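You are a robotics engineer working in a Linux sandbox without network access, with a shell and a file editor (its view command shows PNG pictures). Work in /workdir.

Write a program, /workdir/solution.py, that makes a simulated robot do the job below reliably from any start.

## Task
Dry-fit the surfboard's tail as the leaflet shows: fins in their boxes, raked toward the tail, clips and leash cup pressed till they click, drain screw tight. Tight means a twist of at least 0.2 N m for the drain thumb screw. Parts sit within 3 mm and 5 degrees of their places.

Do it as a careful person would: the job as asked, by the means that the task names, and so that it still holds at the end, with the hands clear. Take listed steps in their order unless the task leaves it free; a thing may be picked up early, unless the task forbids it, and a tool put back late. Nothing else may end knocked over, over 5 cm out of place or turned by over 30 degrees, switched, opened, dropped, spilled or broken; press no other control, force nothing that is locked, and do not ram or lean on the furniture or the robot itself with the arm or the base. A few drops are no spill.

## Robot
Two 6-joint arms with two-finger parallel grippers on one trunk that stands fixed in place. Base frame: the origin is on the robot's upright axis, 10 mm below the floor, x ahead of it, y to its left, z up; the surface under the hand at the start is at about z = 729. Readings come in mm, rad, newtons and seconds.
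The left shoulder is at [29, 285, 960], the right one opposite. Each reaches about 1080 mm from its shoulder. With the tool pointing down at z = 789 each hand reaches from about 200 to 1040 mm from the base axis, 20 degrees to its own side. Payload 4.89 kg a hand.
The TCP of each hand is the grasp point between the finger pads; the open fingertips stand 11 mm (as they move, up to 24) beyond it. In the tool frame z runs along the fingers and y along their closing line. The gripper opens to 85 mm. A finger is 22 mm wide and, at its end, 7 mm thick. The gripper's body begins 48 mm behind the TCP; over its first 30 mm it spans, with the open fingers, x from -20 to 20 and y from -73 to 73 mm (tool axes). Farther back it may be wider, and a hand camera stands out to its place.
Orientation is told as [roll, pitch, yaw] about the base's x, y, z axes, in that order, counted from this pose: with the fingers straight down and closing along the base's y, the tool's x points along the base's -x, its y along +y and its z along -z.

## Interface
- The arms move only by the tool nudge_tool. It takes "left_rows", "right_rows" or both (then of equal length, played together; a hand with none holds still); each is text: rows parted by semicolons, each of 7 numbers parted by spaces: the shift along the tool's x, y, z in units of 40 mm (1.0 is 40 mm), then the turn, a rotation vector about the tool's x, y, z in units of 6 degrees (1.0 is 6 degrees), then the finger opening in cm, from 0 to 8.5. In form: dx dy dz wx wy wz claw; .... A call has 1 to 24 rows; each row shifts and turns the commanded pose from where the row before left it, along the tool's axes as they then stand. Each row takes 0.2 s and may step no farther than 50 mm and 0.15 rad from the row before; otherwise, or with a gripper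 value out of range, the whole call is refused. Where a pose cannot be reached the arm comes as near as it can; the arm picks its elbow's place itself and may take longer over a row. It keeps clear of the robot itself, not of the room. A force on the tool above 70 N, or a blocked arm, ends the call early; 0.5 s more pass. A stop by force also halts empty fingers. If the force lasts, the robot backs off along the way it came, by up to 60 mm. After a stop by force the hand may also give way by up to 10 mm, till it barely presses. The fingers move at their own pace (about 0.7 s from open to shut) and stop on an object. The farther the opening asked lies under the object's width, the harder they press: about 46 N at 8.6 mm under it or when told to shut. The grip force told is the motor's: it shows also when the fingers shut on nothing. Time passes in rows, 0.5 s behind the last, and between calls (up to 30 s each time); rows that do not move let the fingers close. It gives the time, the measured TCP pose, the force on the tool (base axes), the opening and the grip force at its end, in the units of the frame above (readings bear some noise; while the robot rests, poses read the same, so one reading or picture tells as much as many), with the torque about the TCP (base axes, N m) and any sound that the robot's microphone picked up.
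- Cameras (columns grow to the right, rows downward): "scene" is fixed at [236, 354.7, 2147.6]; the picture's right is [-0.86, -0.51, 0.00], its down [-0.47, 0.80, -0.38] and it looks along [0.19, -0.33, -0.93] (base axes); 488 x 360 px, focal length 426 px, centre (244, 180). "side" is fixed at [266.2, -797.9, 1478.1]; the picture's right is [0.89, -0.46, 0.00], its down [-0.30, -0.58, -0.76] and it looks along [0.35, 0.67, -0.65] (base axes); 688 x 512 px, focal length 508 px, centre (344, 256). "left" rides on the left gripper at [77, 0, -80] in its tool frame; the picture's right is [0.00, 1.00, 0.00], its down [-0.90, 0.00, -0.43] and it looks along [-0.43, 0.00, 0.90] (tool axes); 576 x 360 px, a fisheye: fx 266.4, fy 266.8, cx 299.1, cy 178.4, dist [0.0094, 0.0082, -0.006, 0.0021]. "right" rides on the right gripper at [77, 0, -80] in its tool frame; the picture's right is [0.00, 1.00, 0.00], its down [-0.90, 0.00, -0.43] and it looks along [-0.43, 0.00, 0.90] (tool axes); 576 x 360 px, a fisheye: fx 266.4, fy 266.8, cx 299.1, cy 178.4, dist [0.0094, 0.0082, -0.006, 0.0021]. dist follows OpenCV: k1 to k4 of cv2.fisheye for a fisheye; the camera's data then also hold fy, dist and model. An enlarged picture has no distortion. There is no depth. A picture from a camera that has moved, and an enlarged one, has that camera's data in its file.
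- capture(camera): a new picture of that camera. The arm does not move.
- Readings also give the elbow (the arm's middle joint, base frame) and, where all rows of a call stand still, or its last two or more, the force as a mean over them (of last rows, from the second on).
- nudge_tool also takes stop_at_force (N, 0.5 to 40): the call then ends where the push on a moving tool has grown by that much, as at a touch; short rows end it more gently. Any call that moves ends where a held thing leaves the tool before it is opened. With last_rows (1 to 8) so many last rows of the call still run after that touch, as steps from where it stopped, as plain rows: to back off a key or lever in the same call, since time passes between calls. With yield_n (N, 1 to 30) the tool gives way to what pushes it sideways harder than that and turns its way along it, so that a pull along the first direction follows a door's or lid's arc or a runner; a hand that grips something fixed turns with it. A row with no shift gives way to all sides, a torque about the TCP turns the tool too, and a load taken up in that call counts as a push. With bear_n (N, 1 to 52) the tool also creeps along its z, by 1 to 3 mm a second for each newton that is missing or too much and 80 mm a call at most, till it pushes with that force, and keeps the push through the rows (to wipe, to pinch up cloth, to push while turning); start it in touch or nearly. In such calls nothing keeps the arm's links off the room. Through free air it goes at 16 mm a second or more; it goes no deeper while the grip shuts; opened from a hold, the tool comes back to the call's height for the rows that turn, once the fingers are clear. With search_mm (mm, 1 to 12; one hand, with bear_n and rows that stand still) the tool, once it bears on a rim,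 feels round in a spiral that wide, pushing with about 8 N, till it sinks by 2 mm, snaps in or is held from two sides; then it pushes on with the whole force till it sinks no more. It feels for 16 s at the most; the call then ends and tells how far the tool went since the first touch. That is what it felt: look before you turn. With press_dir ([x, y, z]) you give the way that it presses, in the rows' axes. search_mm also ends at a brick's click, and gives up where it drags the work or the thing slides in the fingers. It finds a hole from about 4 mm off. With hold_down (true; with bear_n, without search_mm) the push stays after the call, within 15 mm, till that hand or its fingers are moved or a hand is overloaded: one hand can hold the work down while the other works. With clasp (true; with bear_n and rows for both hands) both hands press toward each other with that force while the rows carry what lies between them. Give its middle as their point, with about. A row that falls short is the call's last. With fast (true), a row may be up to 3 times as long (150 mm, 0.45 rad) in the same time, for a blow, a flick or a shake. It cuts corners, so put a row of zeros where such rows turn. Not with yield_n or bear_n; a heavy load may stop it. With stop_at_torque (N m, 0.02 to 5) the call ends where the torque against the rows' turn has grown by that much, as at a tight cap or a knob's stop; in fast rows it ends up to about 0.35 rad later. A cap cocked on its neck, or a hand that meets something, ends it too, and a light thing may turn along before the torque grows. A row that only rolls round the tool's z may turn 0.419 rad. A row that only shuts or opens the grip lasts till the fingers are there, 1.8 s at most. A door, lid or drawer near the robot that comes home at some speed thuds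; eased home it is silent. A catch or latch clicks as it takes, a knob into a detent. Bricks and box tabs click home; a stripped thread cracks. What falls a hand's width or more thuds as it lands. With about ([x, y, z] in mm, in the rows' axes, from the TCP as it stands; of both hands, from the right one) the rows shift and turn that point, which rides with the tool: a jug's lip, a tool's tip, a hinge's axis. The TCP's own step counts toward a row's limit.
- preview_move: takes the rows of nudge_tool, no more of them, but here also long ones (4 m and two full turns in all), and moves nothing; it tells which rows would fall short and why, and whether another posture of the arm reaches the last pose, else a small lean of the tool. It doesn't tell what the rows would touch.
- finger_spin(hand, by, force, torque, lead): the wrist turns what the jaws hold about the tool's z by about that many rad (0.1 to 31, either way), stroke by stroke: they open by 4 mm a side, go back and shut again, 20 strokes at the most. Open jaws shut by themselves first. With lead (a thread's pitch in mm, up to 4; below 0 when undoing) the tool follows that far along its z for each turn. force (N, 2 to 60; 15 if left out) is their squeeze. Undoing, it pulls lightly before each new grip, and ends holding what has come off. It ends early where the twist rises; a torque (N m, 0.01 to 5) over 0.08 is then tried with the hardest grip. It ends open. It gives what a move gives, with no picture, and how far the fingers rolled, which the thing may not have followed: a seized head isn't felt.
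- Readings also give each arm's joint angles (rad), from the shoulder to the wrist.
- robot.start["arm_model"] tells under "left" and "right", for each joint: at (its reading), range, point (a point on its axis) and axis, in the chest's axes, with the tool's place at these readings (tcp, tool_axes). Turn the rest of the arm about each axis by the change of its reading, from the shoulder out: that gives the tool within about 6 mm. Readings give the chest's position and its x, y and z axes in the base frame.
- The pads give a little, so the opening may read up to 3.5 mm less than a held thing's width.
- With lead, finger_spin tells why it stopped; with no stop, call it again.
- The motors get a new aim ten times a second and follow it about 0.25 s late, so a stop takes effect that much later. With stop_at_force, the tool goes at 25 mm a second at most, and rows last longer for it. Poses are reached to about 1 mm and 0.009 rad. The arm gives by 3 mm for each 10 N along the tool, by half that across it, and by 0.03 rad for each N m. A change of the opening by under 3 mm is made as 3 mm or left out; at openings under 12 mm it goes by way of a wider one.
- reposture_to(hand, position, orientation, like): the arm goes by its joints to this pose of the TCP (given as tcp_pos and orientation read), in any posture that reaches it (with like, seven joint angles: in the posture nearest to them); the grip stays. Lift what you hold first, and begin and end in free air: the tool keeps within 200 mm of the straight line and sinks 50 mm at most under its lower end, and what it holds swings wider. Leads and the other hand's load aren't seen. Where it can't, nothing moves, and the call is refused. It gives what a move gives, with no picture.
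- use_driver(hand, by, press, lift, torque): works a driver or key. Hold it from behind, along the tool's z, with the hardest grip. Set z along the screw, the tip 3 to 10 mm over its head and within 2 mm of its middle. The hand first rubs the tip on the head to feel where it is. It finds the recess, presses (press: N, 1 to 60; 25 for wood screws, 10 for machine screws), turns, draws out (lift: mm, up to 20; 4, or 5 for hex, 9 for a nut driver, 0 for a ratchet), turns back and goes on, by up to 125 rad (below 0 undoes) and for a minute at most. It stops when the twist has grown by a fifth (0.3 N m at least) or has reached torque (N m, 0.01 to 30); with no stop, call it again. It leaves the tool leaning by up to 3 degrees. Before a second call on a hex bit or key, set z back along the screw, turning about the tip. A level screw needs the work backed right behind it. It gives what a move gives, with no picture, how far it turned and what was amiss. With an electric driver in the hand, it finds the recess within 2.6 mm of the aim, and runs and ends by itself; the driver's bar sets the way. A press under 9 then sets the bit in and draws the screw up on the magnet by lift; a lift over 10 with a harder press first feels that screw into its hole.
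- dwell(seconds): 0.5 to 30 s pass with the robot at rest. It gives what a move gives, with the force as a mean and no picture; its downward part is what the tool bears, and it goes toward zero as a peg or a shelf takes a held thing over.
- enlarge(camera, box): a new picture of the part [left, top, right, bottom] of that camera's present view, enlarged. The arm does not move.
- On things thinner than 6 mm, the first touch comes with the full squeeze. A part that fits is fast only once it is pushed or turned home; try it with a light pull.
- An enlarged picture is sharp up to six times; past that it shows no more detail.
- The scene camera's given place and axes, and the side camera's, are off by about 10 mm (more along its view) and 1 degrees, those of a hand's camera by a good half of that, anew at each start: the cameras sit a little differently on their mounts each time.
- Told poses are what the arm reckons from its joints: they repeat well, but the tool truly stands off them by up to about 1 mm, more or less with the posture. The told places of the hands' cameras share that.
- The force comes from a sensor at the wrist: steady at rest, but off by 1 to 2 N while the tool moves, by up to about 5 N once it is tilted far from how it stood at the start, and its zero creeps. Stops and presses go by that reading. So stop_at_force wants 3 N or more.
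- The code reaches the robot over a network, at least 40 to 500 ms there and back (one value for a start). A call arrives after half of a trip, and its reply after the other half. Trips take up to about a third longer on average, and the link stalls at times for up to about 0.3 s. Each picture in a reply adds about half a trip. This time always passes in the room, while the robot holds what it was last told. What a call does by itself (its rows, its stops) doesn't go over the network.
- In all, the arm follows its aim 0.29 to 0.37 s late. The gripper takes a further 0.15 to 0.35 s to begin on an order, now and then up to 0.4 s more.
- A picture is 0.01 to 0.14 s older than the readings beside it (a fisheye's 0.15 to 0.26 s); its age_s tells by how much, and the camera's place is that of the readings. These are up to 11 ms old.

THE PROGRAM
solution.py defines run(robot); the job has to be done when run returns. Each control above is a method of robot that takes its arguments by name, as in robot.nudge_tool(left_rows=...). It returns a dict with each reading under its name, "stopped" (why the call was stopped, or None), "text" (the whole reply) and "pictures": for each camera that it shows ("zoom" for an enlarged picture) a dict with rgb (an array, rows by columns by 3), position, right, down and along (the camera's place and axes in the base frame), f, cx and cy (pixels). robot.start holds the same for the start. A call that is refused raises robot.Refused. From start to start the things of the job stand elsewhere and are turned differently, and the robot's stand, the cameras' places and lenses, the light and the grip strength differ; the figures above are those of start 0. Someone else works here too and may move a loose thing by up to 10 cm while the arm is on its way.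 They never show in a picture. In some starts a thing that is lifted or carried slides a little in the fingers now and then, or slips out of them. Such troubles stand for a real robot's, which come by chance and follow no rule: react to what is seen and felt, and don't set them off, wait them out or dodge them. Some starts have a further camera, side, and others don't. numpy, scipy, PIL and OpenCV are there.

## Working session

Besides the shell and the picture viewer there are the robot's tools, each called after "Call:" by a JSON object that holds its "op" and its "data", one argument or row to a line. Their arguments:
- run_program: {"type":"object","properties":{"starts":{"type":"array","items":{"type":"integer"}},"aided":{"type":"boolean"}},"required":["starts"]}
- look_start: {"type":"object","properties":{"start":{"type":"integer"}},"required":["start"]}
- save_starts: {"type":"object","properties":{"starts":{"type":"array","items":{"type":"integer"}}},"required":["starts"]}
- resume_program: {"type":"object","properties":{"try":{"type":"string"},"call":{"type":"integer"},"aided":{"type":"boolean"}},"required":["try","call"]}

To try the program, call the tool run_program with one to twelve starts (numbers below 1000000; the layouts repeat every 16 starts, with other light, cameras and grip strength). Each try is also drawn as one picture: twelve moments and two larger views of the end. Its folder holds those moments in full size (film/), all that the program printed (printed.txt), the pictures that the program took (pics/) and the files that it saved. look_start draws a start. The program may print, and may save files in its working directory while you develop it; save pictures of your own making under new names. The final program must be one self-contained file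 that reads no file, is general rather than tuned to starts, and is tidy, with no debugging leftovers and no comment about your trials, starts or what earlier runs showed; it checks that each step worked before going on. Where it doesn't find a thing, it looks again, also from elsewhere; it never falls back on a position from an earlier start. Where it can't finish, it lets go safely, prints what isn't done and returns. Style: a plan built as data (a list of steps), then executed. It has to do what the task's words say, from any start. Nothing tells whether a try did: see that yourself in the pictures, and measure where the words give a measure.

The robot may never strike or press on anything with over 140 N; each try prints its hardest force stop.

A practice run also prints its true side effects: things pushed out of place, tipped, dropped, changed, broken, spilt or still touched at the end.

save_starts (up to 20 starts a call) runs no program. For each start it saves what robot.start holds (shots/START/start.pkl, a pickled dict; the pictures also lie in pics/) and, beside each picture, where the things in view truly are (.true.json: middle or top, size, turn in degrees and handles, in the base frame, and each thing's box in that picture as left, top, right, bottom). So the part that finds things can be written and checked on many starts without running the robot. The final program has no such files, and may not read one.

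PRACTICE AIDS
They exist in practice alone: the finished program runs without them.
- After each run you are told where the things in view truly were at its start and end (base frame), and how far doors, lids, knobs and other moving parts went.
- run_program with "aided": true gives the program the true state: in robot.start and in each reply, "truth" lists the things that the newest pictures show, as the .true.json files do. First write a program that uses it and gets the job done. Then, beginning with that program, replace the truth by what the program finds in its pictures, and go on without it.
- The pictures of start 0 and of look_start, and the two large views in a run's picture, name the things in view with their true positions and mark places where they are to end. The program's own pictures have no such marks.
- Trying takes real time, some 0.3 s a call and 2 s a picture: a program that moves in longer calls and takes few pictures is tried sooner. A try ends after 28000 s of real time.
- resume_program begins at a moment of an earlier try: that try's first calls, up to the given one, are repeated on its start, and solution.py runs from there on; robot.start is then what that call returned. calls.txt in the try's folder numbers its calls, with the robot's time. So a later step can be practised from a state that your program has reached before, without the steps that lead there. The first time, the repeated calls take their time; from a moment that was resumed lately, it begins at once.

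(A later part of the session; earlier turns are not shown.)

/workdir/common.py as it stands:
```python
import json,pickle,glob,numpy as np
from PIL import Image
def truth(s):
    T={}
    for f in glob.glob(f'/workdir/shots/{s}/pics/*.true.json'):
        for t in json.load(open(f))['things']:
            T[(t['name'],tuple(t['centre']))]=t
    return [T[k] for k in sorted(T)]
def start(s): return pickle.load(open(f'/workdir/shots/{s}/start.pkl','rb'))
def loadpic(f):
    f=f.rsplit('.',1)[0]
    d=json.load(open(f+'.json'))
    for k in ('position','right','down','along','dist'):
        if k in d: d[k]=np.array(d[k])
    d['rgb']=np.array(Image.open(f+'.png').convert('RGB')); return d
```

```bash
cd /workdir && cat src/f_grasps.py; sed -n 1,290p src/g_job.py
```

```text
# ------------------------------------------------------------------ grasps
# A grasp is the tool's pose in the frame of the part that it holds.

BITE = 10.0                     # how far the fingertips reach down a part's sides
PITCHES = (0, 0.17, -0.17, 0.35, -0.35, 0.52, -0.52)


def hold_at(x, z, pitch, turn=0.0, roll=0.0):
    """A grasp with the fingertips at x, z; without turn the camera is on the part's +x side."""
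    return pose(turn=turn * UP) @ tool((x, 0, z), np.pi, pitch, roll) @ shift(z=-TIP)


def turns_of(kind):
    return np.arange(0, 2 * np.pi, np.pi / 4 if kind.name in UNKEYED else np.pi)


def between_pads(kind, grasp):
    """Where the part begins and ends along the closing line."""
    x, y, z = apply(inv(grasp), kind.points).T
    y = y[(abs(x) < 13) & (z < TIP + 1)]
    return (y.min(), y.max()) if len(y) else (0.0, 0.0)


def opening_for(kind, grasp):
    return min(85, np.ptp(between_pads(kind, grasp)) + (8 if kind.blade is None else 20))


def reach_in(kind, grasp):
    """How far a held part can go into its seat before the fingers would land."""
    pads = apply(grasp, corners(hand_blocks(opening_for(kind, grasp) - 8)[:2]))
    return min(kind.depth, pads[:, 2].min() - 2)


def fitting_holds(kind):
    """The grasps with which a part can be put into its seat, the best first."""
    if kind.blade is not None:
        x, z = 0.62 * kind.blade[0, 0] + 0.38 * kind.blade[-1, 0], 0.835 * kind.depth + 0.165 * kind.high[2]
        return [hold_at(x, z, pitch) for pitch in (-0.22, -0.35, -0.52)]
    return [hold_at(0, kind.high[2] - BITE + 8 * abs(np.sin(pitch)), pitch, turn)
            for pitch in PITCHES for turn in turns_of(kind)]


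def tip_holds(kind):
    """Grasps near a fin's tip, which leave its root free for the other hand."""
    x, _, z = kind.blade[kind.blade[:, 2].argmax()] + (34, 0, -38)
    return [hold_at(x, z + higher, pitch) for pitch in (1.05, 0.87, 0.7, 0.52) for higher in (0, 6, 12)]


def pressing_holds(kind):
    """Tool poses whose lowest edge of the fingertips lies on the middle of the part's top."""
    return [hold_at(0, kind.high[2], pitch, turn) @ shift(x=11 * np.sign(pitch))
            for pitch in PITCHES for turn in turns_of(kind)]


def face_holds(kind):
    """Grasps by a fin's faces, all around its blade."""
    for edge, slant, way in itertools.product(kind.rim()[4::7], (0, 0.5, -0.5), (0, np.pi)):
        x, _, z = edge[:3] - 16 * edge[6:9]
        yield hold_at(x, z, slant - np.arctan2(edge[6], edge[8])) @ pose(turn=way * UP)


def fin_holds(kind):
    """Grasps on a fallen fin, by its faces or across its edges, each with a figure for how poorly it holds."""
    yield from ((grasp, 0) for grasp in face_holds(kind))
    narrows = [(kind.blade[13], 0.93), (kind.blade[14], 0.77), ((kind.body.high[0] + 2.5, 0, 7), np.pi / 2),
               ((0, 0, 1), 0), (kind.blade[12], 1.07)]      # points, and the slope of the way across through them
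    for (flaw, (point, slope)), face, turn, pitch in itertools.product(enumerate(narrows), kind.faces, (0, np.pi), PITCHES):
        frame = pose(point, (0, np.pi / 2 - slope, 0)) @ pose(turn=face)
        yield frame @ hold_at(0, 11 * abs(np.sin(pitch)) - 3, pitch, turn), flaw + 30 * abs(pitch)


def body_holds(part):
    """Grasps from above on a part as it lies, each with a figure for how poorly it holds."""
    body = part.kind.body
    spins = np.arange(-1, 3) * np.pi / 8 if body.round else (0,)
    for spin, face, turn in itertools.product(spins, part.kind.faces, np.arange(4) * np.pi / 2):
        frame = pose((body.low + body.high) / 2, spin * UP) @ pose(turn=face) @ pose(turn=turn * UP)
        length, width, height = abs(frame[:3, :3].T) @ (body.high - body.low)
        if tilt_of(part.pose @ frame) > 0.8 or width > 75:
            continue
        reach, places = min(height / 2, 12), int(max(0, length / 2 - 10) / 15)
        for place, pitch, roll, shallow in itertools.product(
                range(-places, places + 1), (0, 0.4, -0.4, 0.78, -0.78, 1.05, -1.05), (0, 0.15, -0.15, 0.3, -0.3), range(3)):
            grasp = frame @ hold_at(15 * place, height / 2 - reach, pitch, roll=roll) @ shift(z=reach * (0.3 - 0.4 * shallow))
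            yield grasp, abs(place) + 2 * shallow ** 2 * (1 + 10 * abs(roll))


def lifting_holds(part):
    """The grasps of either sort around which the hand fits, set on the middle of what they hold."""
    kind = part.kind
    for grasp, flaw in body_holds(part) if kind.blade is None else fin_holds(kind):
        grasp = grasp @ shift(y=np.mean(between_pads(kind, grasp)))
        palm = hand_blocks(np.ptp(between_pads(kind, grasp)))[4:]
        if (part.pose @ grasp)[2, 2] < -0.4 and distances(apply(inv(grasp), kind.points), palm).min() > 1:
            yield grasp, flaw


def stance(kind, grasp):
    """The rank of the best face on which a part that is held so can be set down, and the tool's pose for that."""
    square = pose(turn=kind.body.round * np.arctan2(grasp[0, 1], grasp[1, 1]) * UP) @ grasp
    hand = corners(hand_blocks(opening_for(kind, grasp)))
    for rank, face in enumerate(kind.faces):
        T = kind.resting(face) @ square
        if T[2, 2] < -0.45 and abs(T[2, 1]) < 0.5 and apply(T, hand)[:, 2].min() > 0:
            return rank, T
    return len(FACES), kind.resting(swing(grasp[:3, 2], -UP)) @ grasp


def awkwardness(T):
    """How far a tool pose is from hanging straight down with the camera toward the robot."""
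    _, _, _, *lean, yaw = split(T)
    return 8 * np.hypot(*lean) + 30 * abs(T[2, 1]) + 2 * max(0, -T[2, 0]) + (yaw + 0.6) ** 2 / 5


# ----------------------------------------------------------------- the job

BOARD_VIEWS = (     # camera distance, yaw and slant for calibrating a hand's camera
    (330, 0.0, (0, 0)), (280, -1.57, (0, 0.4)), (260, 1.2, (0.2, 0.2)),
    (260, 0.0, (0.6, 0)), (220, -1.3, (0.5, 0)), (260, -1.57, (0, -0.5)),
)
MEETING_PLACES = [(x, y, height) for height in (50, 110, 170, 230)      # where both hands reach well
                  for x, y in ((700, -150), (700, -50), (640, -150), (640, 0))]
SEAT_VIEWS = ((0, 0, 60), (0, 48, 24), (0, -48, 24), (30, 0, 40), (-30, 0, 40),
              (0, 0, 80), (0, 30, 50), (0, -30, 50), (25, 0, 90))
SEAT_TRIES = ((0, 0), (0, 0), (0.5, 0.4), (-0.5, -0.4), (0.5, -0.4), (-0.5, 0.4), (1.2, 0), (-1.2, 0))


class Job:
    """The left arm fits every part; the right arm brings it those that lie out of its reach."""

    def __init__(self, robot):
        self.robot = robot
        self.arms = [Arm(robot, hand) for hand in HANDS]
        self.fitter, self.helper = self.arms
        self.bench = None

    def other(self, arm):
        return self.helper if arm is self.fitter else self.fitter

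    # ---- getting about

    def free(self, arm, T, opening, cloud, load=None, room=0.0):
        """Whether the arm can stand at T, and rise from there, without touching the cloud."""
        return (min(arm.slack(T), arm.slack(shift(z=15) @ T)) > 4
                and all(self.bench.room(arm, shift(z=z) @ T, opening, cloud, load) > room for z in (0, 25, 50, 80)))

    def park(self, arm):
        place = tool((400, 680 * SIDE[arm.hand], 1120))
        if gap(arm.aim, place)[0] > 50:
            self.travel(arm, place, alone=False)

    def travel(self, arm, target, alone=True):
        """Go to target over the lowest way that is free; alone, the other arm first gets out of the way."""
        other = self.other(arm)
        if alone:
            self.park(other)
        if self.bench is None:
            return arm.move(target, rest=1)
        cloud = np.vstack([self.bench.cloud(arm.part), other.cloud(other.pose, other.width)])
        load, opening = arm.part and (arm.part.kind, arm.grasp), max(arm.width, arm.opening)
        ends, best = (arm.aim, target), -np.inf
        for height in np.arange(min(T[2, 3] for T in ends), max(T[2, 3] for T in ends) + 260, 20):
            over = [arm.drawn_in(shift(z=max(0, height - T[2, 3])) @ T) for T in ends]
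            poses = [arm.drawn_in(T) for T in over[:1] + between(*over, 38)]
            room = min(self.bench.room(arm, T, opening, cloud, load) for T in poses)
            if room > best:
                best, way = room, poses
            if room > 15:
                break
        arm.move(way[0], *way, way[-1], target, rest=1)

    # ---- looking

    def calibrate(self):
        """Find the board, the kit's scale and where the hands' cameras truly sit."""
        board, _ = sight_board(self.fitter.first_shot, upright((700, 250, 800), 0), 1.0)
        first = board = upright(board[:3, 3], yaw_of(board))
        scale = start = 1.0
        for arm, views, spread in ((self.fitter, BOARD_VIEWS, (30, 30, 30, 0.003, 0.003, 0.05, 0.05)),
                                   (self.helper, BOARD_VIEWS[:3], (0.7, 0.7, 0.7, 0.002, 0.002, 0.002, 0.0005))):
            sights = []
            for view in views:
                self.travel(arm, arm.viewpoint(board[:3, 3], *view))
                shot = arm.shoot()
                seen, share = sight_board(shot, board, scale)
                if share > WELL_SEEN:
                    sights.append((shot, seen))
                    arm.mount, board, scale = solve_mount(sights, first, start, spread)
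            if len(sights) < 2:
                raise Setback("the board was not found")
            self.bench = self.bench or Bench(board, scale)
            first, start = board, scale

    def look_down(self, point, distance, slant=(0.0, 0.0)):
        """Point the nearer hand's camera at the point; returns that arm."""
        arm = min(self.arms, key=lambda arm: np.linalg.norm(arm.base - point))
        arm.opening, cloud = 85, self.bench.cloud()
        views = [arm.viewpoint(point, distance + more, 0.0, slant) for more in range(0, 300, 30)]
        self.travel(arm, next((T for T in views if self.free(arm, T, 85, cloud, room=30)), views[-1]))
        return arm

    def survey(self, focus):
        """Look over the table, from focus outward, till every part has been seen well."""
        bench, visited = self.bench, []
        points = lookouts = bench.lookouts(focus)
        while points and (bench.missing() or not visited):
            visited.append(points[0])
            bench.take_stock(self.look_down(points[0], 370).shoot(screen=bench.screen()), points[0])
            doubts = [np.r_[part.middle[:2], bench.table] for part in bench.loose() if 0 < part.score <= WELL_SEEN]
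            points = [point for point in doubts + lookouts if np.linalg.norm(visited - point, axis=1).min() > 40]
        bench.note_rail()

    def take_stock(self):
        self.survey(apply(self.bench.board, (-350, 100, 0)))
        unseen = [name for name in STOCK if not any(part.score for part in self.bench.loose(name))]
        if unseen:
            raise Setback(f"no {unseen[0]} was found")
        self.bench.note_table()

    def seek(self, part):
        """Find a part that has fallen and may lie any way up."""
        bench, kind = self.bench, part.kind
        for point in bench.lookouts(part.middle):
            first = self.look_down(point, 370).shoot(screen=bench.screen())
            guesses = bench.guesses(first, point, kind)
            for _ in range(2):
                near = [guess for guess in guesses if guesses[0].distance([guess.middle]) < 25]
                guesses = [guess for guess in guesses if guess not in near]
                if not near or near[0].score < 0.2:
                    break
                best, shots = near[0], [first]
                across = unit(max(best.pose[:2, 2], best.pose[:2, 1] / 2, key=np.linalg.norm))
                for slant in (0.55, -0.55):
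                    arm = self.look_down(best.middle, 200 + kind.high[0], slant * across)
                    shots.append(arm.shoot(padded(best.points, 25), bench.cloud()))
                T, score = kind.triangulate(shots, [guess.pose for guess in near[:8]])
                note('SEEK', kind.name, '%.2f' % score, T is not None and six(T), ['%.2f' % g.score for g in near])  #DBG
                if score > 0.65:
                    part.pose, part.score = T, 1.0
                    return bench.take_stock(first, point)

    def find(self, kind):
        """The loose parts of that kind, after a new look for those that have gone missing."""
        for part in self.bench.loose(kind.name):
            if not part.score and not part.fallen:
                self.survey(part.middle)
        for part in self.bench.loose(kind.name):
            if not part.score:
                self.seek(part)
        parts = [part for part in self.bench.loose(kind.name) if part.score]
        if not parts:
            raise Setback(f"no {kind.name} was found")
        return [part for part in parts if part.fallen] or parts

    def look_at(self, arm, part):
        """Measure a resting part from where the arm is."""
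        shot = part.kind.filtered(arm.shoot(padded(part.points, 10), self.bench.screen()))
        T, share = part.kind.measure([shot], part.pose, shift(*part.middle), LEVEL, (6, 3, 1.5, 0.8))
        if share < 0.55:
            part.score = 0
            raise Setback(f"the {part.kind.name} is not where it was")
        part.pose = T

    def side_shot(self, arm, part, axis, alone=True):
        """A picture of the part, taken as nearly along the level axis as there is room; or None."""
        other, points = self.other(arm), part.points[::3]
        screen = np.vstack([self.bench.cloud(part), other.cloud(other.pose, other.width)])
        axis = unit(axis * (1, 1, 0)) * np.sign(axis @ (points[0] - arm.base))
        ways = [apply(pose(turn=-turn * SIDE[arm.hand] * UP), axis) for turn in (0, 0.4, -0.4, 0.7)]
        views = [arm.viewpoint(part.middle, distance, np.arctan2(way[1], way[0]), slant * way[:2])
                 for distance in (230, 280, 340) for slant in (1.5, 1.0, 0.7, -0.7) for way in ways]
        views = [T for T in views if self.free(arm, T, 85, np.vstack([screen, points]), room=25)]
        if not views:
            return None
        arm.opening = 85
        self.travel(arm, max(views, key=lambda T: min(0.9, round(arm.would_show(T, points, screen), 1))), alone)
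        return arm.shoot(padded(points, 15), self.bench.cloud(part), hand_at(other.pose, other.width))

    def gauge(self):
        """The helper looks from the side at how the part sits in the fitter's fingers."""
        arm, part, cloud = self.fitter, self.fitter.part, self.bench.cloud(self.fitter.part)
        shows = [tool((x, y, self.bench.table + height + 60), -np.pi / 2) for x, y, height in MEETING_PLACES]
        if not any(distance < 60 and angle < 0.7 for distance, angle in (gap(arm.pose, T) for T in shows)):
            self.travel(arm, next((T for T in shows if self.free(arm, T, 40, cloud, (part.kind, arm.grasp), 30)), shows[-1]))
        part.pose = arm.held
        shot = self.side_shot(self.helper, part, arm.pose[:3, 1], alone=False)
        seen, score = part.kind.slid(shot, part.pose, arm.pads) if shot else (None, 0.0)
        note('GAUGE %.2f' % score, seen is not None and six(inv(arm.pads) @ seen @ inv(part.pose) @ arm.pads))  #DBG
        if score < 0.4:
            raise Setback(f"the {part.kind.name} is not seen in the fingers")
        slide = inv(arm.pose) @ seen @ arm.grasp
        arm.grasp = arm.grasp @ inv(pose(slide[:3, 3] * (1, 0, 1), turn_of(slide) * (0, 1, 0)))

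    def look_in_hand(self, sunk=-1.0):
        """Measure the held part with the fitter's own camera; returns whether that can be relied on."""
        arm, kind = self.fitter, self.fitter.part.kind
        shot = arm.shoot(apply(arm.held, arm.held_edges[:, :3] + 6 * arm.held_edges[:, 6:9]))
        if kind.blade is None:
            spread, reaches = (1.5, 1, 1, 0.01, 0.04, 0.015), (1.5, 1, 0.6, 0.4)
        else:
            spread, reaches = (1, 1, 0.5, 0.003, 0.003, 0.003), (4, 2.5, 1.2, 0.6)
        T, share = kind.measure([kind.filtered(shot)], arm.held, arm.pads, spread, reaches, sunk)
        if kind.name in HOSTS and share < 0.85:
            other, score = kind.slid(shot, arm.held, arm.pads)
            T, share = (other, score) if score > share + 0.1 else (T, share)
        note('HAND %.2f' % share, six(inv(arm.pads) @ T @ inv(arm.held) @ arm.pads))  #DBG
        # Of the other parts this camera sees too little to tell one slide from another.
        if share < 0.45 or kind.name not in HOSTS and not arm.doubts and gap(T, arm.held)[0] > 2.5:
            return False
        arm.grasp = inv(T) @ arm.pose
        return True

    # ---- taking and passing on

    def close_on(self, arm, part, target, flat=False):
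        """Bring the open fingers around a part and grip it; for a flat one they go down to what it lies on."""
        start, opening = arm.aim, arm.opening
        if arm.feel(target @ shift(z=14 * flat), force=4 if flat else 6) and not flat:
            arm.move(start, step=10)
            raise Setback(f"the fingers met something on their way to the {part.kind.name}")
        width = np.ptp(between_pads(part.kind, inv(part.pose) @ target))
        if flat:
            arm.move(arm.pose @ shift(z=tip_at(opening) - tip_at(width) - 0.5))
        grasp = inv(part.pose) @ arm.aim
        arm.grip(0)
        if arm.width < 1 or abs(arm.width - width) > 8:
            arm.grip(opening)
            arm.move(start, step=10)
            raise Setback(f"the fingers did not close on the {part.kind.name}")
        arm.part, arm.grasp, arm.doubts = part, grasp, 0

    def let_go(self, arm):
        part, part.pose = arm.part, arm.held
        arm.grip(arm.width + (8 if part.kind.blade is None else 16))
        arm.part = None
        return part

    def pick(self, arm, part, grasp, opening):
        arm.opening = opening
        self.travel(arm, arm.drawn_in(shift(z=60) @ part.pose @ grasp))
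        if part.kind.blade is None:
            self.look_at(arm, part)
        target = part.pose @ grasp
        back = shift(*20 * unit(UP - target[2, 1] * target[:3, 1]))
        arm.move(arm.drawn_in(back @ target), step=20)
        try:
            self.close_on(arm, part, target, flat=part.kind.blade is not None and abs(grasp[1, 1]) < 0.5)
        except Setback:
            part.score = 0
            raise
        arm.rise(15, 5)

    def draw_fin(self, fin):
        """The helper draws a fin from the rack."""
        arm, bench = self.helper, self.bench
        rack, = self.find(bench.kit["rack"])
        arm.opening = 85
        self.travel(arm, arm.viewpoint(apply(rack.pose, (40, 0, 0)), 370, -1.0))
        self.look_at(arm, rack)
        bench.fill_rack()
        bench.check_rack(arm.shoot(padded(np.vstack([part.points for part in bench.racked.values()]), 25)))
        if not fin.score:
            raise Setback(f"the {fin.kind.name} is not in its slot")
        cloud = bench.cloud(fin)
        # At the arm's full stretch, the closing fingers tip the fin toward it by its play in the slot.
        leanings = [(arm.leant(fin.pose, grasp, 0.3), grasp) for grasp in tip_holds(fin.kind)]
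        ways = [(min(85, opening + 2 * gap(T @ grasp, fin.pose @ grasp)[0]), T, grasp)
                for T, grasp in leanings for opening in (48, 34, 24) if tilt_of(T) < max(0.13, tilt_of(fin.pose) + 0.01)]
        way = next((way for way in ways if self.free(arm, way[1] @ way[2], way[0], cloud)), None)
        if way is None:
            raise Setback(f"the {fin.kind.name} cannot be reached")
        arm.opening, leaning, grasp = way
        self.travel(arm, arm.drawn_in(leaning @ shift(z=70) @ grasp))
        fin.pose = leaning
        self.close_on(arm, fin, leaning @ grasp)
        bench.racked = {y: part for y, part in bench.racked.items() if part is not fin}
        arm.move(leaning @ shift(z=20) @ grasp, step=5)

    def meeting(self, part, giver, hold, grasps):
        """Where a part that the giver holds so can be passed on, and with which of the grasps; or None."""
        taker, cloud, opening = self.other(giver), self.bench.cloud(part), opening_for(part.kind, hold)
        for grasp in grasps:
            if (distances(apply(inv(grasp) @ hold, hand_points(opening)), hand_blocks(30)) - HAND_MARGINS).min() < 4:
                continue
            left, right = (T[:3, 2] for T in ((grasp, hold) if taker is self.fitter else (hold, grasp)))
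            for yaw, share, place in itertools.product((0, -0.3, 0.3, -0.6, 0.6), (0.8, 0.6, 0.45), MEETING_PLACES):
                level = pose(turn=swing(share * left + (1 - share) * right, -UP))
                x, y, _ = apply(level, right - left)
                T = upright(place + self.bench.table * UP, np.arctan2(x, y) + yaw) @ level
                offer, take = T @ hold, T @ grasp
                if (min(giver.slack(offer), taker.slack(take)) > 60 and max(offer[2, 2], take[2, 2]) < -0.38
                        and self.free(giver, offer, opening, cloud, (part.kind, hold), 20)
                        and self.free(taker, take, 30, np.vstack([cloud, giver.cloud(offer, opening)]), room=4)):
                    return T, grasp
        return None

    def hand_over(self, giver, meeting, grasp):
        taker, part = self.other(giver), giver.part
        self.travel(giver, meeting @ giver.grasp)
        part.pose, taker.opening = giver.held, 30
        self.travel(taker, part.pose @ grasp @ shift(z=-75), alone=False)
        self.close_on(taker, part, part.pose @ grasp)
```

```bash
cd /workdir && sed -n 290,600p src/g_job.py; cat harness.py exp.py
```

```text
        self.close_on(taker, part, part.pose @ grasp)
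        self.let_go(giver)
        giver.move(giver.aim @ shift(z=-70), step=20)

    def set_down(self, arm):
        """Stand the held part, as nearly upright as the grasp allows, on a free place that the fitter reaches well."""
        bench, part = self.bench, arm.part
        cloud, over = bench.cloud(part), stance(part.kind, arm.grasp)[1]
        things, ways = cKDTree(cloud[:, :2]), []
        for yaw in np.arange(16) * np.pi / 8:
            T = pose(turn=yaw * UP) @ over
            outline = apply(T @ inv(arm.grasp), part.kind.points[::len(part.kind.points) // 40])
            clear = things.query((bench.spots[:, None] + outline)[..., :2], distance_upper_bound=60)[0].min(1)
            costs = 600 / np.clip(clear - 6, 1, 54) + np.linalg.norm(bench.spots[:, :2] - MEETING_PLACES[0][:2], axis=1) / 50
            ways += [(cost + awkwardness(T), shift(*spot) @ T)
                     for cost, spot in zip(costs[clear > 10], bench.spots[clear > 10])]
        target = next((T for _, T in sorted(ways, key=lambda way: way[0]) if self.fitter.slack(tool(T[:3, 3])) > 30
                       and self.free(arm, shift(z=2) @ T, arm.width + 8, cloud)), None)
        if target is None:
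            raise Setback(f"there is no room to set the {part.kind.name} down")
        self.travel(arm, shift(z=25) @ target)
        arm.feel(shift(z=-5) @ target, force=4)
        self.let_go(arm)
        if part.fallen or arm.doubts:
            part.write_off()
        arm.move(arm.drawn_in(arm.aim @ shift(z=-35)), step=10)

    def ways_to_lift(self, part, grasps):
        """Arms with their grasps: first the fitter with the grasps that are wanted, then what helps most."""
        if tilt_of(part.pose) < 0.7:
            yield from ((self.fitter, grasp) for grasp in sorted(grasps, key=lambda grasp: awkwardness(part.pose @ grasp)))
        holds = [grasp for grasp, _ in sorted(lifting_holds(part), key=lambda hold: (
            stance(part.kind, hold[0])[0], awkwardness(part.pose @ hold[0]) + hold[1]))]
        if part.kind.blade is not None:
            yield from ((self.helper, hold) for hold in holds
                        if self.helper.slack(part.pose @ hold) > 0 and self.meeting(part, self.helper, hold, grasps))
        yield from ((arm, hold) for hold in holds for arm in self.arms)

    def take_up(self, kind, grasps):
        parts = sorted(self.find(kind), key=lambda part: np.linalg.norm(part.middle - self.fitter.base))
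        if parts[-1] in self.bench.racked.values():
            return self.draw_fin(parts[-1])
        for count, part in itertools.product((len(grasps), None), parts):
            cloud = self.bench.cloud(part)
            for arm, grasp in itertools.islice(self.ways_to_lift(part, grasps), count):
                for opening in opening_for(kind, grasp) - np.array([0, 4]):
                    if self.free(arm, part.pose @ grasp, opening, cloud):
                        return self.pick(arm, part, grasp, opening)
        raise Setback(f"the {kind.name} cannot be taken where it lies")

    def ready(self, place):
        """Whether the fitter holds its part so that it can be fitted at place."""
        arm, kind = self.fitter, self.fitter.part.kind
        gaps = [gap(arm.grasp, grasp) for grasp in fitting_holds(kind)]
        if arm.doubts > 1 or abs(arm.grasp[2, 1]) > 0.1 or not any(far < 14 and angle < 0.22 for far, angle in gaps):
            return False
        if arm.doubts or kind.blade is not None:
            self.gauge()
        return (reach_in(kind, arm.grasp) >= (6 if kind.blade is None else kind.depth)
                and self.seating(kind, place, arm.grasp) is not None)

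    def fetch(self, kind, place):
        """Get a part of that kind into the fitter's hand, held so that it can be fitted at place."""
        grasps = [grasp for grasp in fitting_holds(kind) if self.seating(kind, place, grasp) is not None]
        for _ in range(12):
            arm = next((arm for arm in self.arms if arm.part), None)
            if arm is None:
                self.take_up(kind, grasps)
            elif arm is self.fitter and self.ready(place):
                return
            else:
                wanted = kind.blade is not None and (grasps if arm is self.helper else tip_holds(kind))
                way = wanted and self.meeting(arm.part, arm, arm.grasp, wanted)
                self.hand_over(arm, *way) if way else self.set_down(arm)
        raise Setback(f"no good hold on the {kind.name} was found")

    # ---- fitting

    def seating(self, kind, place, grasp):
        """How a part that is held so is best turned in its seat's frame to be fitted, or None."""
        arm, mouth = self.fitter, self.bench.seat(kind, place)[0]
        cloud, down = self.bench.cloud(*self.bench.loose(kind.name)), shift(z=-reach_in(kind, grasp))
        turns = (0,) if kind.blade is not None else turns_of(kind)
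        entries = [arm.leant(down @ mouth @ pose(turn=turn * UP), grasp, 0.14) for turn in turns]
        return next((inv(down @ mouth) @ T for T in sorted(entries, key=lambda T: awkwardness(T @ grasp))
                     if self.free(arm, T @ grasp, opening_for(kind, grasp), cloud)), None)

    def sight_seat(self, place):
        """Measure the held part and its seat with the same camera from the same pose; returns the seat's mouth."""
        arm, bench, part = self.fitter, self.bench, self.fitter.part
        kind, cloud = part.kind, bench.cloud(part)
        turn = self.seating(kind, place, arm.grasp)
        if turn is None:
            raise Setback(f"the {kind.name} cannot be fitted as it is held")
        mouth, edges = bench.seat(kind, place)
        points = apply(mouth, edges[:, :3])
        views = [arm.drawn_in(mouth @ shift(*aside) @ turn @ arm.grasp) for aside in SEAT_VIEWS]
        views = [T for T in views if self.free(arm, T, arm.width, cloud, (kind, arm.grasp), 3)] or views[:1]

        def merit(T):
            held = T @ inv(arm.grasp)
            return (min(0.8, arm.would_show(T, points, cloud, [(held, kind.low - 1, kind.high + 1)]))
                    + round(arm.would_show(T, apply(held, arm.held_edges[:, :3]), cloud), 1) / 3)

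        self.travel(arm, max(views, key=merit))
        turn = self.seating(kind, place, arm.grasp) if self.look_in_hand() else None
        if turn is None:
            raise Setback(f"the {kind.name} has shifted in the fingers")
        shot = arm.shoot(apply(mouth, edges[:, :3] + 4 * edges[:, 6:9]), cloud, [(arm.held, kind.low - 1, kind.high + 1)])
        mouth, share = max((refine([(shot, edges)], mouth @ shift(x, y), (2, 2, 0.4, 0.002, 0.002, 0.005), (2, 1, 0.6))
                            for x, y in itertools.product((0, 2, -2), repeat=2)), key=lambda fit: fit[1])
        if share < 0.55:
            raise Setback(f"the seat for the {kind.name} is not clear")
        return mouth, turn

    def insert(self, place):
        """Put the held part into its seat as far as the fingers allow, and let go."""
        arm, part = self.fitter, self.fitter.part
        kind = part.kind
        foot = corners([(kind.solids[0].low, kind.solids[0].high * (1, 1, 0))])
        arm.clicked = False
        for offset in SEAT_TRIES:
            mouth, turn = self.sight_seat(place)
            above, depth = mouth @ shift(*offset, 3) @ turn @ arm.grasp, reach_in(kind, arm.grasp)
            arm.move(arm.drawn_in(shift(z=15) @ above), step=20)
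            arm.settle(above, apply(inv(arm.grasp), foot), 0.3)
            arm.feel(shift(z=-3 - depth - 3 * (depth == kind.depth)) @ arm.aim, force=10)
            if kind.name.endswith("box"):       # caught at one end, it would have swung in the fingers
                self.look_in_hand(depth)
            sunk = -apply(inv(mouth) @ arm.held, foot)[:, 2].max()
            note('SUNK %.1f of %.1f' % (sunk, depth))  #DBG
            if abs(sunk - depth) < 2 or kind.blade is None and sunk > 3:
                break
            arm.move(above, step=4)
        else:
            raise Setback(f"the {kind.name} does not go into its seat")
        self.let_go(arm)
        part.pose, part.place = mouth @ shift(z=-kind.depth), place
        arm.rise(25 if kind.blade is None else 75)
        return part

    def hold_on(self, part, grasps, opening):
        """The handiest of the tool poses on a fitted part at which the fitter has room."""
        cloud = self.bench.cloud(part)
        top = shift(z=part.kind.high[2])
        poses = sorted((self.fitter.leant(part.pose @ top, inv(top) @ grasp, 0.2) @ inv(top) @ grasp for grasp in grasps),
                       key=awkwardness)
        target = next((T for T in poses if self.free(self.fitter, T, opening, cloud)), None)
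        if target is None:
            raise Setback(f"there is no room to work on the {part.kind.name}")
        self.fitter.opening = opening
        self.travel(self.fitter, self.fitter.drawn_in(shift(z=25) @ target))
        self.fitter.grip(opening)
        return target

    def proud(self, part):
        """How far the fitter's fingertips stand above where the top of the fitted part belongs."""
        tips = apply(inv(part.pose) @ self.fitter.pose, corners(hand_blocks(self.fitter.width)[:2]))
        note('PROUD %.1f' % (tips[:, 2].min() - part.kind.high[2]))  #DBG
        return tips[:, 2].min() - part.kind.high[2]

    def touch(self, part):
        """Set the fingertips on a part, to feel that it stands in its seat."""
        arm, kind = self.fitter, part.kind
        top = self.hold_on(part, pressing_holds(kind), 2 * kind.high[1] - 10 if kind.name in HOSTS else 0)
        if not arm.feel(shift(z=-5) @ top, force=4) or self.proud(part) > kind.depth - 1:
            part.write_off()
            raise Setback(f"the {kind.name} does not stand in its seat")

    def press(self, part, force=14):
        """Press a part home with the fingertips and check its height."""
        self.touch(part)
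        self.fitter.bear(force)
        proud = self.proud(part)
        self.fitter.rise(30)
        if not -3 < proud < 1.5:
            raise Setback(f"the top of the {part.kind.name} is {proud:.1f} mm off its height")

    def click(self, part):
        self.press(part, 62)
        if not self.fitter.clicked:
            raise Setback(f"the {part.kind.name} did not click")

    def tighten(self, part):
        arm, kind = self.fitter, part.kind
        target = self.hold_on(part, [hold_at(0, kind.high[2] - 6, 0, turn) for turn in turns_of(kind)], 40)
        arm.feel(target)
        for _ in range(4):
            stopped = arm.call("finger_spin", hand=arm.hand, by=20, force=25, torque=0.3, lead=1.5)["stopped"]
            if stopped:
                break
        arm.aim, arm.opening = arm.pose, 40
        arm.rise(30)
        self.touch(part)
        proud = self.proud(part)
        arm.rise(30)
        if "torque" not in str(stopped) or proud > 2:
            raise Setback(f"the screw is not tight and home: {stopped}, {proud:.1f} mm proud")

    def inspect(self, fin):
        """Check from the side that a fin stands right down in its box."""
        for arm in self.arms:
            shot = self.side_shot(arm, fin, fin.pose[:3, 1])
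            seen, share = fin.kind.measure([shot] if shot else [], fin.pose, fin.pose, (2, 0.3, 3, 0.01, 0.05, 0.003),
                                           (10, 5, 2.5, 1.2, 0.8), fin.kind.depth)
            if share > 0.45:
                distance, angle = gap(seen, fin.pose)
                if distance < 2.5 and angle < 0.06:
                    return
                fin.pose, fin.place, fin.fallen = seen, None, True
                raise Setback(f"the {fin.kind.name} does not stand right")
        fin.write_off()
        raise Setback(f"the {fin.kind.name} is not seen in its box")

    def fit(self, name, place, finish):
        part = self.bench.fitted([name], place)
        if part is None:
            self.fetch(self.bench.kit[name], place)
            part = self.insert(place)
        getattr(self, finish)(part)

    # ---- setbacks

    def recover(self):
        """Get clear of what was met, and write off what has left the fingers."""
        for arm in self.arms:
            arm.aim = arm.pose
            if np.linalg.norm(arm.read("contact_force")) > 9:
                arm.play(between(arm.aim, arm.drawn_in(shift(z=15) @ arm.aim), 5))
            if arm.part:
                arm.grip(0)
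                arm.doubts += 1
                if arm.width < 1:
                    self.let_go(arm).write_off()

    def stand_clear(self):
        """Set down what is still held, and take both hands away."""
        for arm in self.arms:
            if arm.part:
                self.set_down(arm)
        for arm in self.arms:
            self.park(arm)

    def attempt(self, action, *details):
        """Do a step of the plan, anew after each setback; returns whether it got done."""
        for _ in range(8):
            try:
                getattr(self, action)(*details)
                return True
            except (Setback, self.robot.Refused) as trouble:
                print(f"setback: {trouble}")
                self.recover()
        return False


PLAN = [
    ("calibrate",),
    ("take_stock",),
    ("fit", "short box", "rear left", "press"),
    ("fit", "medium box", "front left", "press"),
    ("fit", "long box", "middle", "press"),
    ("fit", "medium box", "front right", "press"),
    ("fit", "short box", "rear right", "press"),
    ("fit", "collar", "drain", "press"),
    ("fit", "cup", "leash", "click"),
    ("fit", "screw", "drain", "tighten"),
    ("fit", "keel", "middle", "inspect"),
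    ("fit", "large fin", "front right", "inspect"),
    ("fit", "large fin", "front left", "inspect"),
    ("fit", "small fin", "rear right", "inspect"),
    ("fit", "small fin", "rear left", "inspect"),
    *[("fit", "clip", place, "click") for place in POCKETS],
]


def run(robot):
    job = Job(robot)
    left = list(itertools.dropwhile(lambda step: job.attempt(*step), PLAN))
    if not job.attempt("stand_clear"):
        left.append(("stand_clear",))
    for step in left:
        print("not done:", ", ".join(step))
    if not left:
        print("the tail is fitted")


# ======== development harness (not part of the final program)
import pickle, time, traceback, base64, zlib
np.set_printoptions(precision=2, suppress=True, linewidth=200)
LOG = open('log.txt', 'w'); REC = []; CALL = [0]
def note(*a):
    print(CALL[0], *a, file=LOG, flush=True)
def six(T): return '[%s | %s]' % (' '.join('%.2f' % v for v in T[:3, 3]), ' '.join('%.0f' % v for v in 1000 * turn_of(T)))
KNOWN = ('t', 'stopped', 'text', 'pictures', 'chest position', 'chest axes', 'truth')
class Spy:
    def __init__(self, robot): self._r = robot; self.start = robot.start; self.Refused = robot.Refused
    def __getattr__(self, name):
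        def call(**k):
            r = getattr(self._r, name)(**k); CALL[0] += 1
            if name in ('enlarge', 'capture'):
                for p in r['pictures'].values(): p['call'] = CALL[0]
                return r
            h = k.get('hand') or ('left' if 'left_rows' in k or name == 'dwell' else 'right')
            extra = {a: b for a, b in r.items() if a not in KNOWN and not a.startswith(('left_', 'right_', 'stopped')) and 'joints allow' not in a and a != 'stops so far'}
            opts = ' '.join('%s=%s' % (a[:4], b) for a, b in k.items() if not a.endswith(('rows', 'dir', 'hand')))
            if h + '_tcp_pos' in r:
                note('   .', name[:5], h[0], 't=%.0f' % r['t'], opts or '', np.array(r[h + '_tcp_pos']), 'F', np.array(r[h + '_contact_force']), 'w', r[h + '_width'], (r['stopped'] or '').split('): ')[-1].split(';')[0].replace('the force on the tool changed by as much as was asked', 'TOUCH'), extra or '')
            else: note('   .', name, r['text'][:300])
            return r
        return call
_init = Shot.__init__
def _shot(self, picture, *a, **k):
    _init(self, picture, *a, **k); self.call = picture.get('call', 0)
Shot.__init__ = _shot
_refine = refine
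def refine(views, guess, spread, reaches=(3.0, 1.5, 0.8)):
    T, q = _refine(views, guess, spread, reaches)
    who = [f.name for f in traceback.extract_stack()[-7:-1] if f.name != 'measure']
    multi = any(w in who for w in ('spot', 'sight_board', 'slid', 'triangulate', 'take_stock'))
    for shot, edges in views:
        if 'slid' in who or 'triangulate' in who:
            if q <= max([r['q'] for r in REC if r['call'] == shot.call and r['who'] == who and r['reaches'] == reaches], default=-1): continue
        REC.append(dict(call=shot.call, eye=shot.eye, vis=shot.shows(apply(guess, edges[:, :3])), edges=edges.astype(np.float32), guess=guess, spread=spread, reaches=reaches, T=T, q=q, who=who, blocks=shot.blocks))
    if not multi: note('  fit', who[-1], '%.2f' % q, six(inv(guess) @ T))
    return T, q
_measure = Kind.measure
def measure(self, shots, T, *a, **k):
    n = len(REC); out = _measure(self, shots, T, *a, **k)
    for r in REC[n:]: r.update(kind=self.name, part0=T, part=out[0])
    return out
Kind.measure = measure
def _trace(name):
    f = getattr(Job, name)
    def g(self, *a, **k):
        note('>', name, *[x.hand if isinstance(x, Arm) else '%s %s' % (x.kind.name, six(x.pose)) if isinstance(x, Part) else six(x) if isinstance(x, np.ndarray) and x.shape == (4, 4) else x for x in a])
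        return f(self, *a, **k)
    g.__name__ = name; setattr(Job, name, g)
for _n in ('pick', 'draw_fin', 'hand_over', 'set_down', 'seek', 'survey', 'insert'): _trace(_n)
def dump():
    pickle.dump(REC, open('rec.pkl', 'wb'))

import sys, types, copy
def _module(): sys.modules[Shot.__module__] = types.SimpleNamespace(**globals())
Shot.__getstate__ = lambda self: {k: v for k, v in self.__dict__.items() if k != 'image'}
Spy.__reduce__ = lambda self: (list, ())
CK = {}
def checkpoint(J, label=''):
    _module(); CK[CALL[0]] = zlib.compress(pickle.dumps((J, label))); note('CHECKPOINT', label)
    pickle.dump(CK, open('ck.pkl', 'wb'))
def restore(robot):
    _module(); J, label = pickle.loads(zlib.decompress(base64.b85decode(RESUME)))
    J.robot = robot
    for a in J.arms: a.robot = robot
    return J, label
RESUME = None
SNAPS = []
def snap(robot, point, radius=150, cam=None):
    """a picture from a fixed camera, for the developer"""
    robot = getattr(robot, '_r', robot); CALL[0] += 1
    if not SNAPS:
        try: p = robot.capture(camera=cam or 'side')['pictures']
        except Exception: p = robot.capture(camera='scene')['pictures']
        SNAPS.append(next(iter(p.items()))); CALL[0] += 1
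    cam, p = SNAPS[0]; sh = Shot(p, np.eye(4)); c = sh.pixels(np.array(point, float)); r = int(max(20, radius * sh.focal[0] / np.linalg.norm(sh.eye[:3, 3] - point)))
    l, t = (int(v) for v in np.clip(c - r, 0, sh.size - 2 * r))
    im = cv2.resize(robot.enlarge(camera=cam, box=[l, t, l + 2 * r, t + 2 * r])['pictures']['zoom']['rgb'], (380, 380), interpolation=cv2.INTER_AREA)
    cv2.putText(im, str(CALL[0]), (3, 14), 0, .5, (255, 0, 255)); SNAPS.append(im)
    ims = SNAPS[1:] + [0 * im] * (-len(SNAPS[1:]) % 4 if len(SNAPS) > 5 else 0)
    cv2.imwrite('snaps.png', np.vstack([np.hstack(ims[i:i + 4]) for i in range(0, len(ims), 4)])[..., ::-1])

STOP = 99
def run(robot):
    try:
        if RESUME: J, first = restore(Spy(robot))
        else: J, first = Job(Spy(robot)), 0
        for i, step in list(enumerate(PLAN))[first:STOP]:
            for k in range(6):
                if i > 1: checkpoint(J, i)
                note('STEP', i, step)
                try: getattr(J, step[0])(*step[1:]); break
                except (Setback, robot.Refused) as e:
                    print(CALL[0], i, str(e)[:60]); note('SETBACK', e); J.recover()
            else:
                print('FAILED', step); break
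            if i == 1: note('STOCK', J.bench.scale, J.bench.missing(), ['%s %.2f %.0f %.0f' % (p.kind.name, p.score, *p.pose[:2, 3]) for p in J.bench.parts])
        else: print('DONE')
        J.stand_clear()
    except Exception: traceback.print_exc(-3)
    dump()
```

```bash
cd /workdir && cat t_rack.py; echo ----; cat show.py; echo ----; cat dev.py; echo ----; cat ed.py; cat lg.sh; ls runs | tail -30; nproc; free -g
```

```text
exec(open('/workdir/show.py').read())
ims=[]
for run in sys.argv[1:]:
    J=job_at(run); R=pickle.load(open(f'runs/{run}/rec.pkl','rb')); Z=zooms(run)
    k=make_kit(J.bench.scale)['rack']; P=[p for p in J.bench.parts if p.kind.name=='rack'][0].pose
    rs=[r for r in R if 'look_at' in r['who'] and 'draw_fin' in r['who']]
    seen=set();o=[]
    for r in rs:
        if r['call'] in seen: continue
        seen.add(r['call']); sh=shot_of(run,r,Z)
        T,q=k.measure([sh],P,P,LEVEL,(6,3,1.5,.8)); T2,q2=refine([(sh,k.marks)],T,LEVEL,(2,1))
        o.append('%.2f %s'%(q,(inv(T)@T2)[:3,3]))
        if len(seen)==1:
            im=plane(sh,T2@shift(z=k.high[2]),(10,90),(-135,135),.4,1000)
            for p in k.marks: cv2.circle(im,(int((p[0]-10)/.4),int((p[1]+135)/.4)),0,(255,0,255),-1)
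            ims.append(im)
    print(run,o)
grid(ims,8,'v/m.png')
----
exec(open('/workdir/dev.py').read())
import sys,re,os
def scale_of(run): return float([l for l in open(f'/workdir/runs/{run}/log.txt') if 'STOCK' in l][0].split()[2])
def zooms(run):
    fs=sorted(glob.glob(f'/workdir/runs/{run}/pics/*_zoom.png'),key=lambda f:int(f.split('/')[-1].split('_')[0]))
    calls=[int(re.match(r'\s*(\d+)',l).group(1)) for l in open(f'/workdir/runs/{run}/calls.txt') if 'enlarge' in l]
    calls=calls[len(calls)-len(fs):] if len(fs)<len(calls) else calls
    last=max(int(l.split()[0]) for l in open(f'/workdir/runs/{run}/log.txt') if l[:1].isdigit())
    off=int(open(f'/workdir/runs/{run}/calls.txt').read().split('\n')[-2].split()[0])-last
    return dict(zip([c-off for c in calls],fs))
def shot_of(run,r,Z=None):
    sh=Shot(loadpic((Z or zooms(run))[r['call']]),np.eye(4)); sh.eye=r['eye']; return sh
def picture(run,c,size=400,last=1):
    R=pickle.load(open(f'/workdir/runs/{run}/rec.pkl','rb')); Z=zooms(run)
    im=loadpic(Z[c])['rgb'].copy(); txt=f'{run} {c}'
    rs=[r for r in R if r['call']==c]
    for r in sorted(rs,key=lambda r:r['q'])[-last:]:
        sh=shot_of(run,r,Z); e=r['edges'][r['vis'],:3]
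        if len(e):
            draw(im,sh,apply(rs[0]['guess'],rs[0]['edges'][rs[0]['vis'],:3]),(0,255,255)); draw(im,sh,apply(r['T'],e),(255,0,255))
        txt+=' q%.2f'%r['q']
    im=cv2.resize(im,(size,size),interpolation=cv2.INTER_AREA); cv2.putText(im,txt[:40],(3,14),0,.5,(255,0,255)); return im
import zlib,io
class _U(pickle.Unpickler):
    def find_class(self,m,n):
        return globals()[n] if n in ('Job','Arm','Shot','Bench','Part','Kind','Solid') else super().find_class(m,n)
def ckpts(run): return pickle.load(open(f'/workdir/runs/{run}/ck.pkl','rb'))
def job_at(run,call=None):
    C=ckpts(run); return _U(io.BytesIO(zlib.decompress(C[call or min(C)]))).load()[0]
if __name__=='__main__' and sys.argv[0].endswith('show.py'):
    ims=[]
    for a in sys.argv[1:]:
        if '_' in a: run=a
        else: ims.append(picture(run,int(a)))
    grid(ims,4,'/workdir/v/m.png')
----
import glob
exec(''.join(open(f).read() for f in sorted(glob.glob('/workdir/src/*.py'))))
from common import *
np.set_printoptions(precision=2,suppress=True,linewidth=200)
def mkshot(f,mount,camera,w=85):
    p=loadpic(f); sh=Shot(p,mount); H=sh.told@inv(camera)
    return Shot(p,mount,[(H,lo-1.5,hi+1.5) for lo,hi in hand_blocks(w)[:9]])
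def grid(ims,cols,out):
    h=max(i.shape[0] for i in ims);w=max(i.shape[1] for i in ims);cols=min(cols,len(ims))
    M=np.zeros((h*-(-len(ims)//cols),w*cols,3),np.uint8)
    for k,i in enumerate(ims): M[k//cols*h:k//cols*h+i.shape[0],k%cols*w:k%cols*w+i.shape[1]]=np.clip(i,0,255)
    Image.fromarray(M).save(out)
def plane(sh,T,xs,ys,step,tick=20):
    x,y=np.meshgrid(np.arange(*xs,step),np.arange(*ys,step)); px=sh.pixels(apply(T,np.stack([x,y,0*x],-1)))
    im=(sh.sample(px)*sh.within(px)[...,None]).astype(np.uint8).copy()
    for a in range(-1000,1000,tick):
        for b in range(-1000,1000,tick):
            if xs[0]<=a<xs[1] and ys[0]<=b<ys[1]: cv2.circle(im,(int((a-xs[0])/step),int((b-ys[0])/step)),3 if a%100==0 and b%100==0 else 1,(255,0,255),-1)
    return im
def draw(im,sh,pts,col=(255,0,255),r=1):
    for p in sh.pixels(pts):
        if abs(p).max()<5000: cv2.circle(im,tuple(int(v) for v in np.round(p*16)),16*r,col,-1,cv2.LINE_AA,4)
NAME={'short box':'short fin box','medium box':'medium fin box','long box':'long fin box','collar':'drain collar','clip':'lock clip','small fin':'small side fin','large fin':'large side fin','keel':'keel fin'}
def true_bench(st):
    d=start(st); sh=Shot(d['pictures']['left'],np.eye(4)); B=find_board(sh,np.array([700,250,800.]))
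    B,q=refine([(sh,board_edges(1))],B,[10,10,10,.03,.03,.03],(8,4,2,1)); tr=truth(st)
    t=[t for t in tr if t['name']=='long fin box'][0]; sc=t['size'][0]/166
    p=sh.eye[:3,3]+(B[:3,3]-sh.eye[:3,3])*sc; p[2]=t['foot_top_z'][0]+80*sc
    b=Bench(upright(p,yaw_of(B)),sc); b.parts=[]
    for n,tn in NAME.items():
        for t in tr:
            if t['name']==tn: k=b.kit[n]; b.parts.append(Part(k,upright(t['centre'],np.radians(t['yaw']))@shift(*-k.middle)))
    class Rb: start=d
    return b,{h:Arm(Rb,h) for h in HANDS}
def renew(J):
    """an old checkpoint's job with the present kit"""
    o=J.bench; b=Bench(o.board,o.scale); b.parts=[]; b.racked={}
    for p in o.parts:
        q=Part(b.kit[p.kind.name],p.pose,p.score,p.place); b.parts.append(q)
        for y,f in o.racked.items():
            if f is p: b.racked[y]=q
    b.furniture.update(o.furniture); b.spots=getattr(o,'spots',b.spots); J.bench=b
    for a in J.arms: a.doubts=0
    return J
----
import glob
def sub(old,new,count=1):
    hits=[f for f in sorted(glob.glob('/workdir/src/*.py')) if old in open(f).read()]
    assert len(hits)==1,(len(hits),old)
    s=open(hits[0]).read(); assert count==0 or s.count(old)==count,(s.count(old),old)
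    open(hits[0],'w').write(s.replace(old,new))
def span(a,b,new):
    hits=[f for f in sorted(glob.glob('/workdir/src/*.py')) if a in open(f).read()]
    assert len(hits)==1,(len(hits),a)
    s=open(hits[0]).read(); assert s.count(a)==1,a
    i=s.index(a); j=s.index(b,i+1) if b else len(s)
    open(hits[0],'w').write(s[:i]+new+s[j:])
#!/bin/sh
# lg.sh run from to
awk -v a=$2 -v b=$3 '$1+0>=a && $1+0<=b' /workdir/runs/$1/log.txt | grep -v CHECKPOINT | sed 's/  */ /g; s/ \. nudge//; s/t=[0-9]* //' | cut -c1-${4:-130}
022_start0
023_start0
024_start0
025_start1
025_start3
025_start4
025_start5
026_start10
026_start15
026_start2
026_start5
026_start6
026_start7
026_start8
026_start9
027_start10
027_start2
027_start6
027_start9
028_start10
029_start10
030_start10
030_start11
030_start12
030_start2
030_start3
030_start4
030_start5
030_start9
031_start2
2
               total        used        free      shared  buff/cache   available
Mem:               3           0           3           0           0           3
Swap:              0           0           0
```

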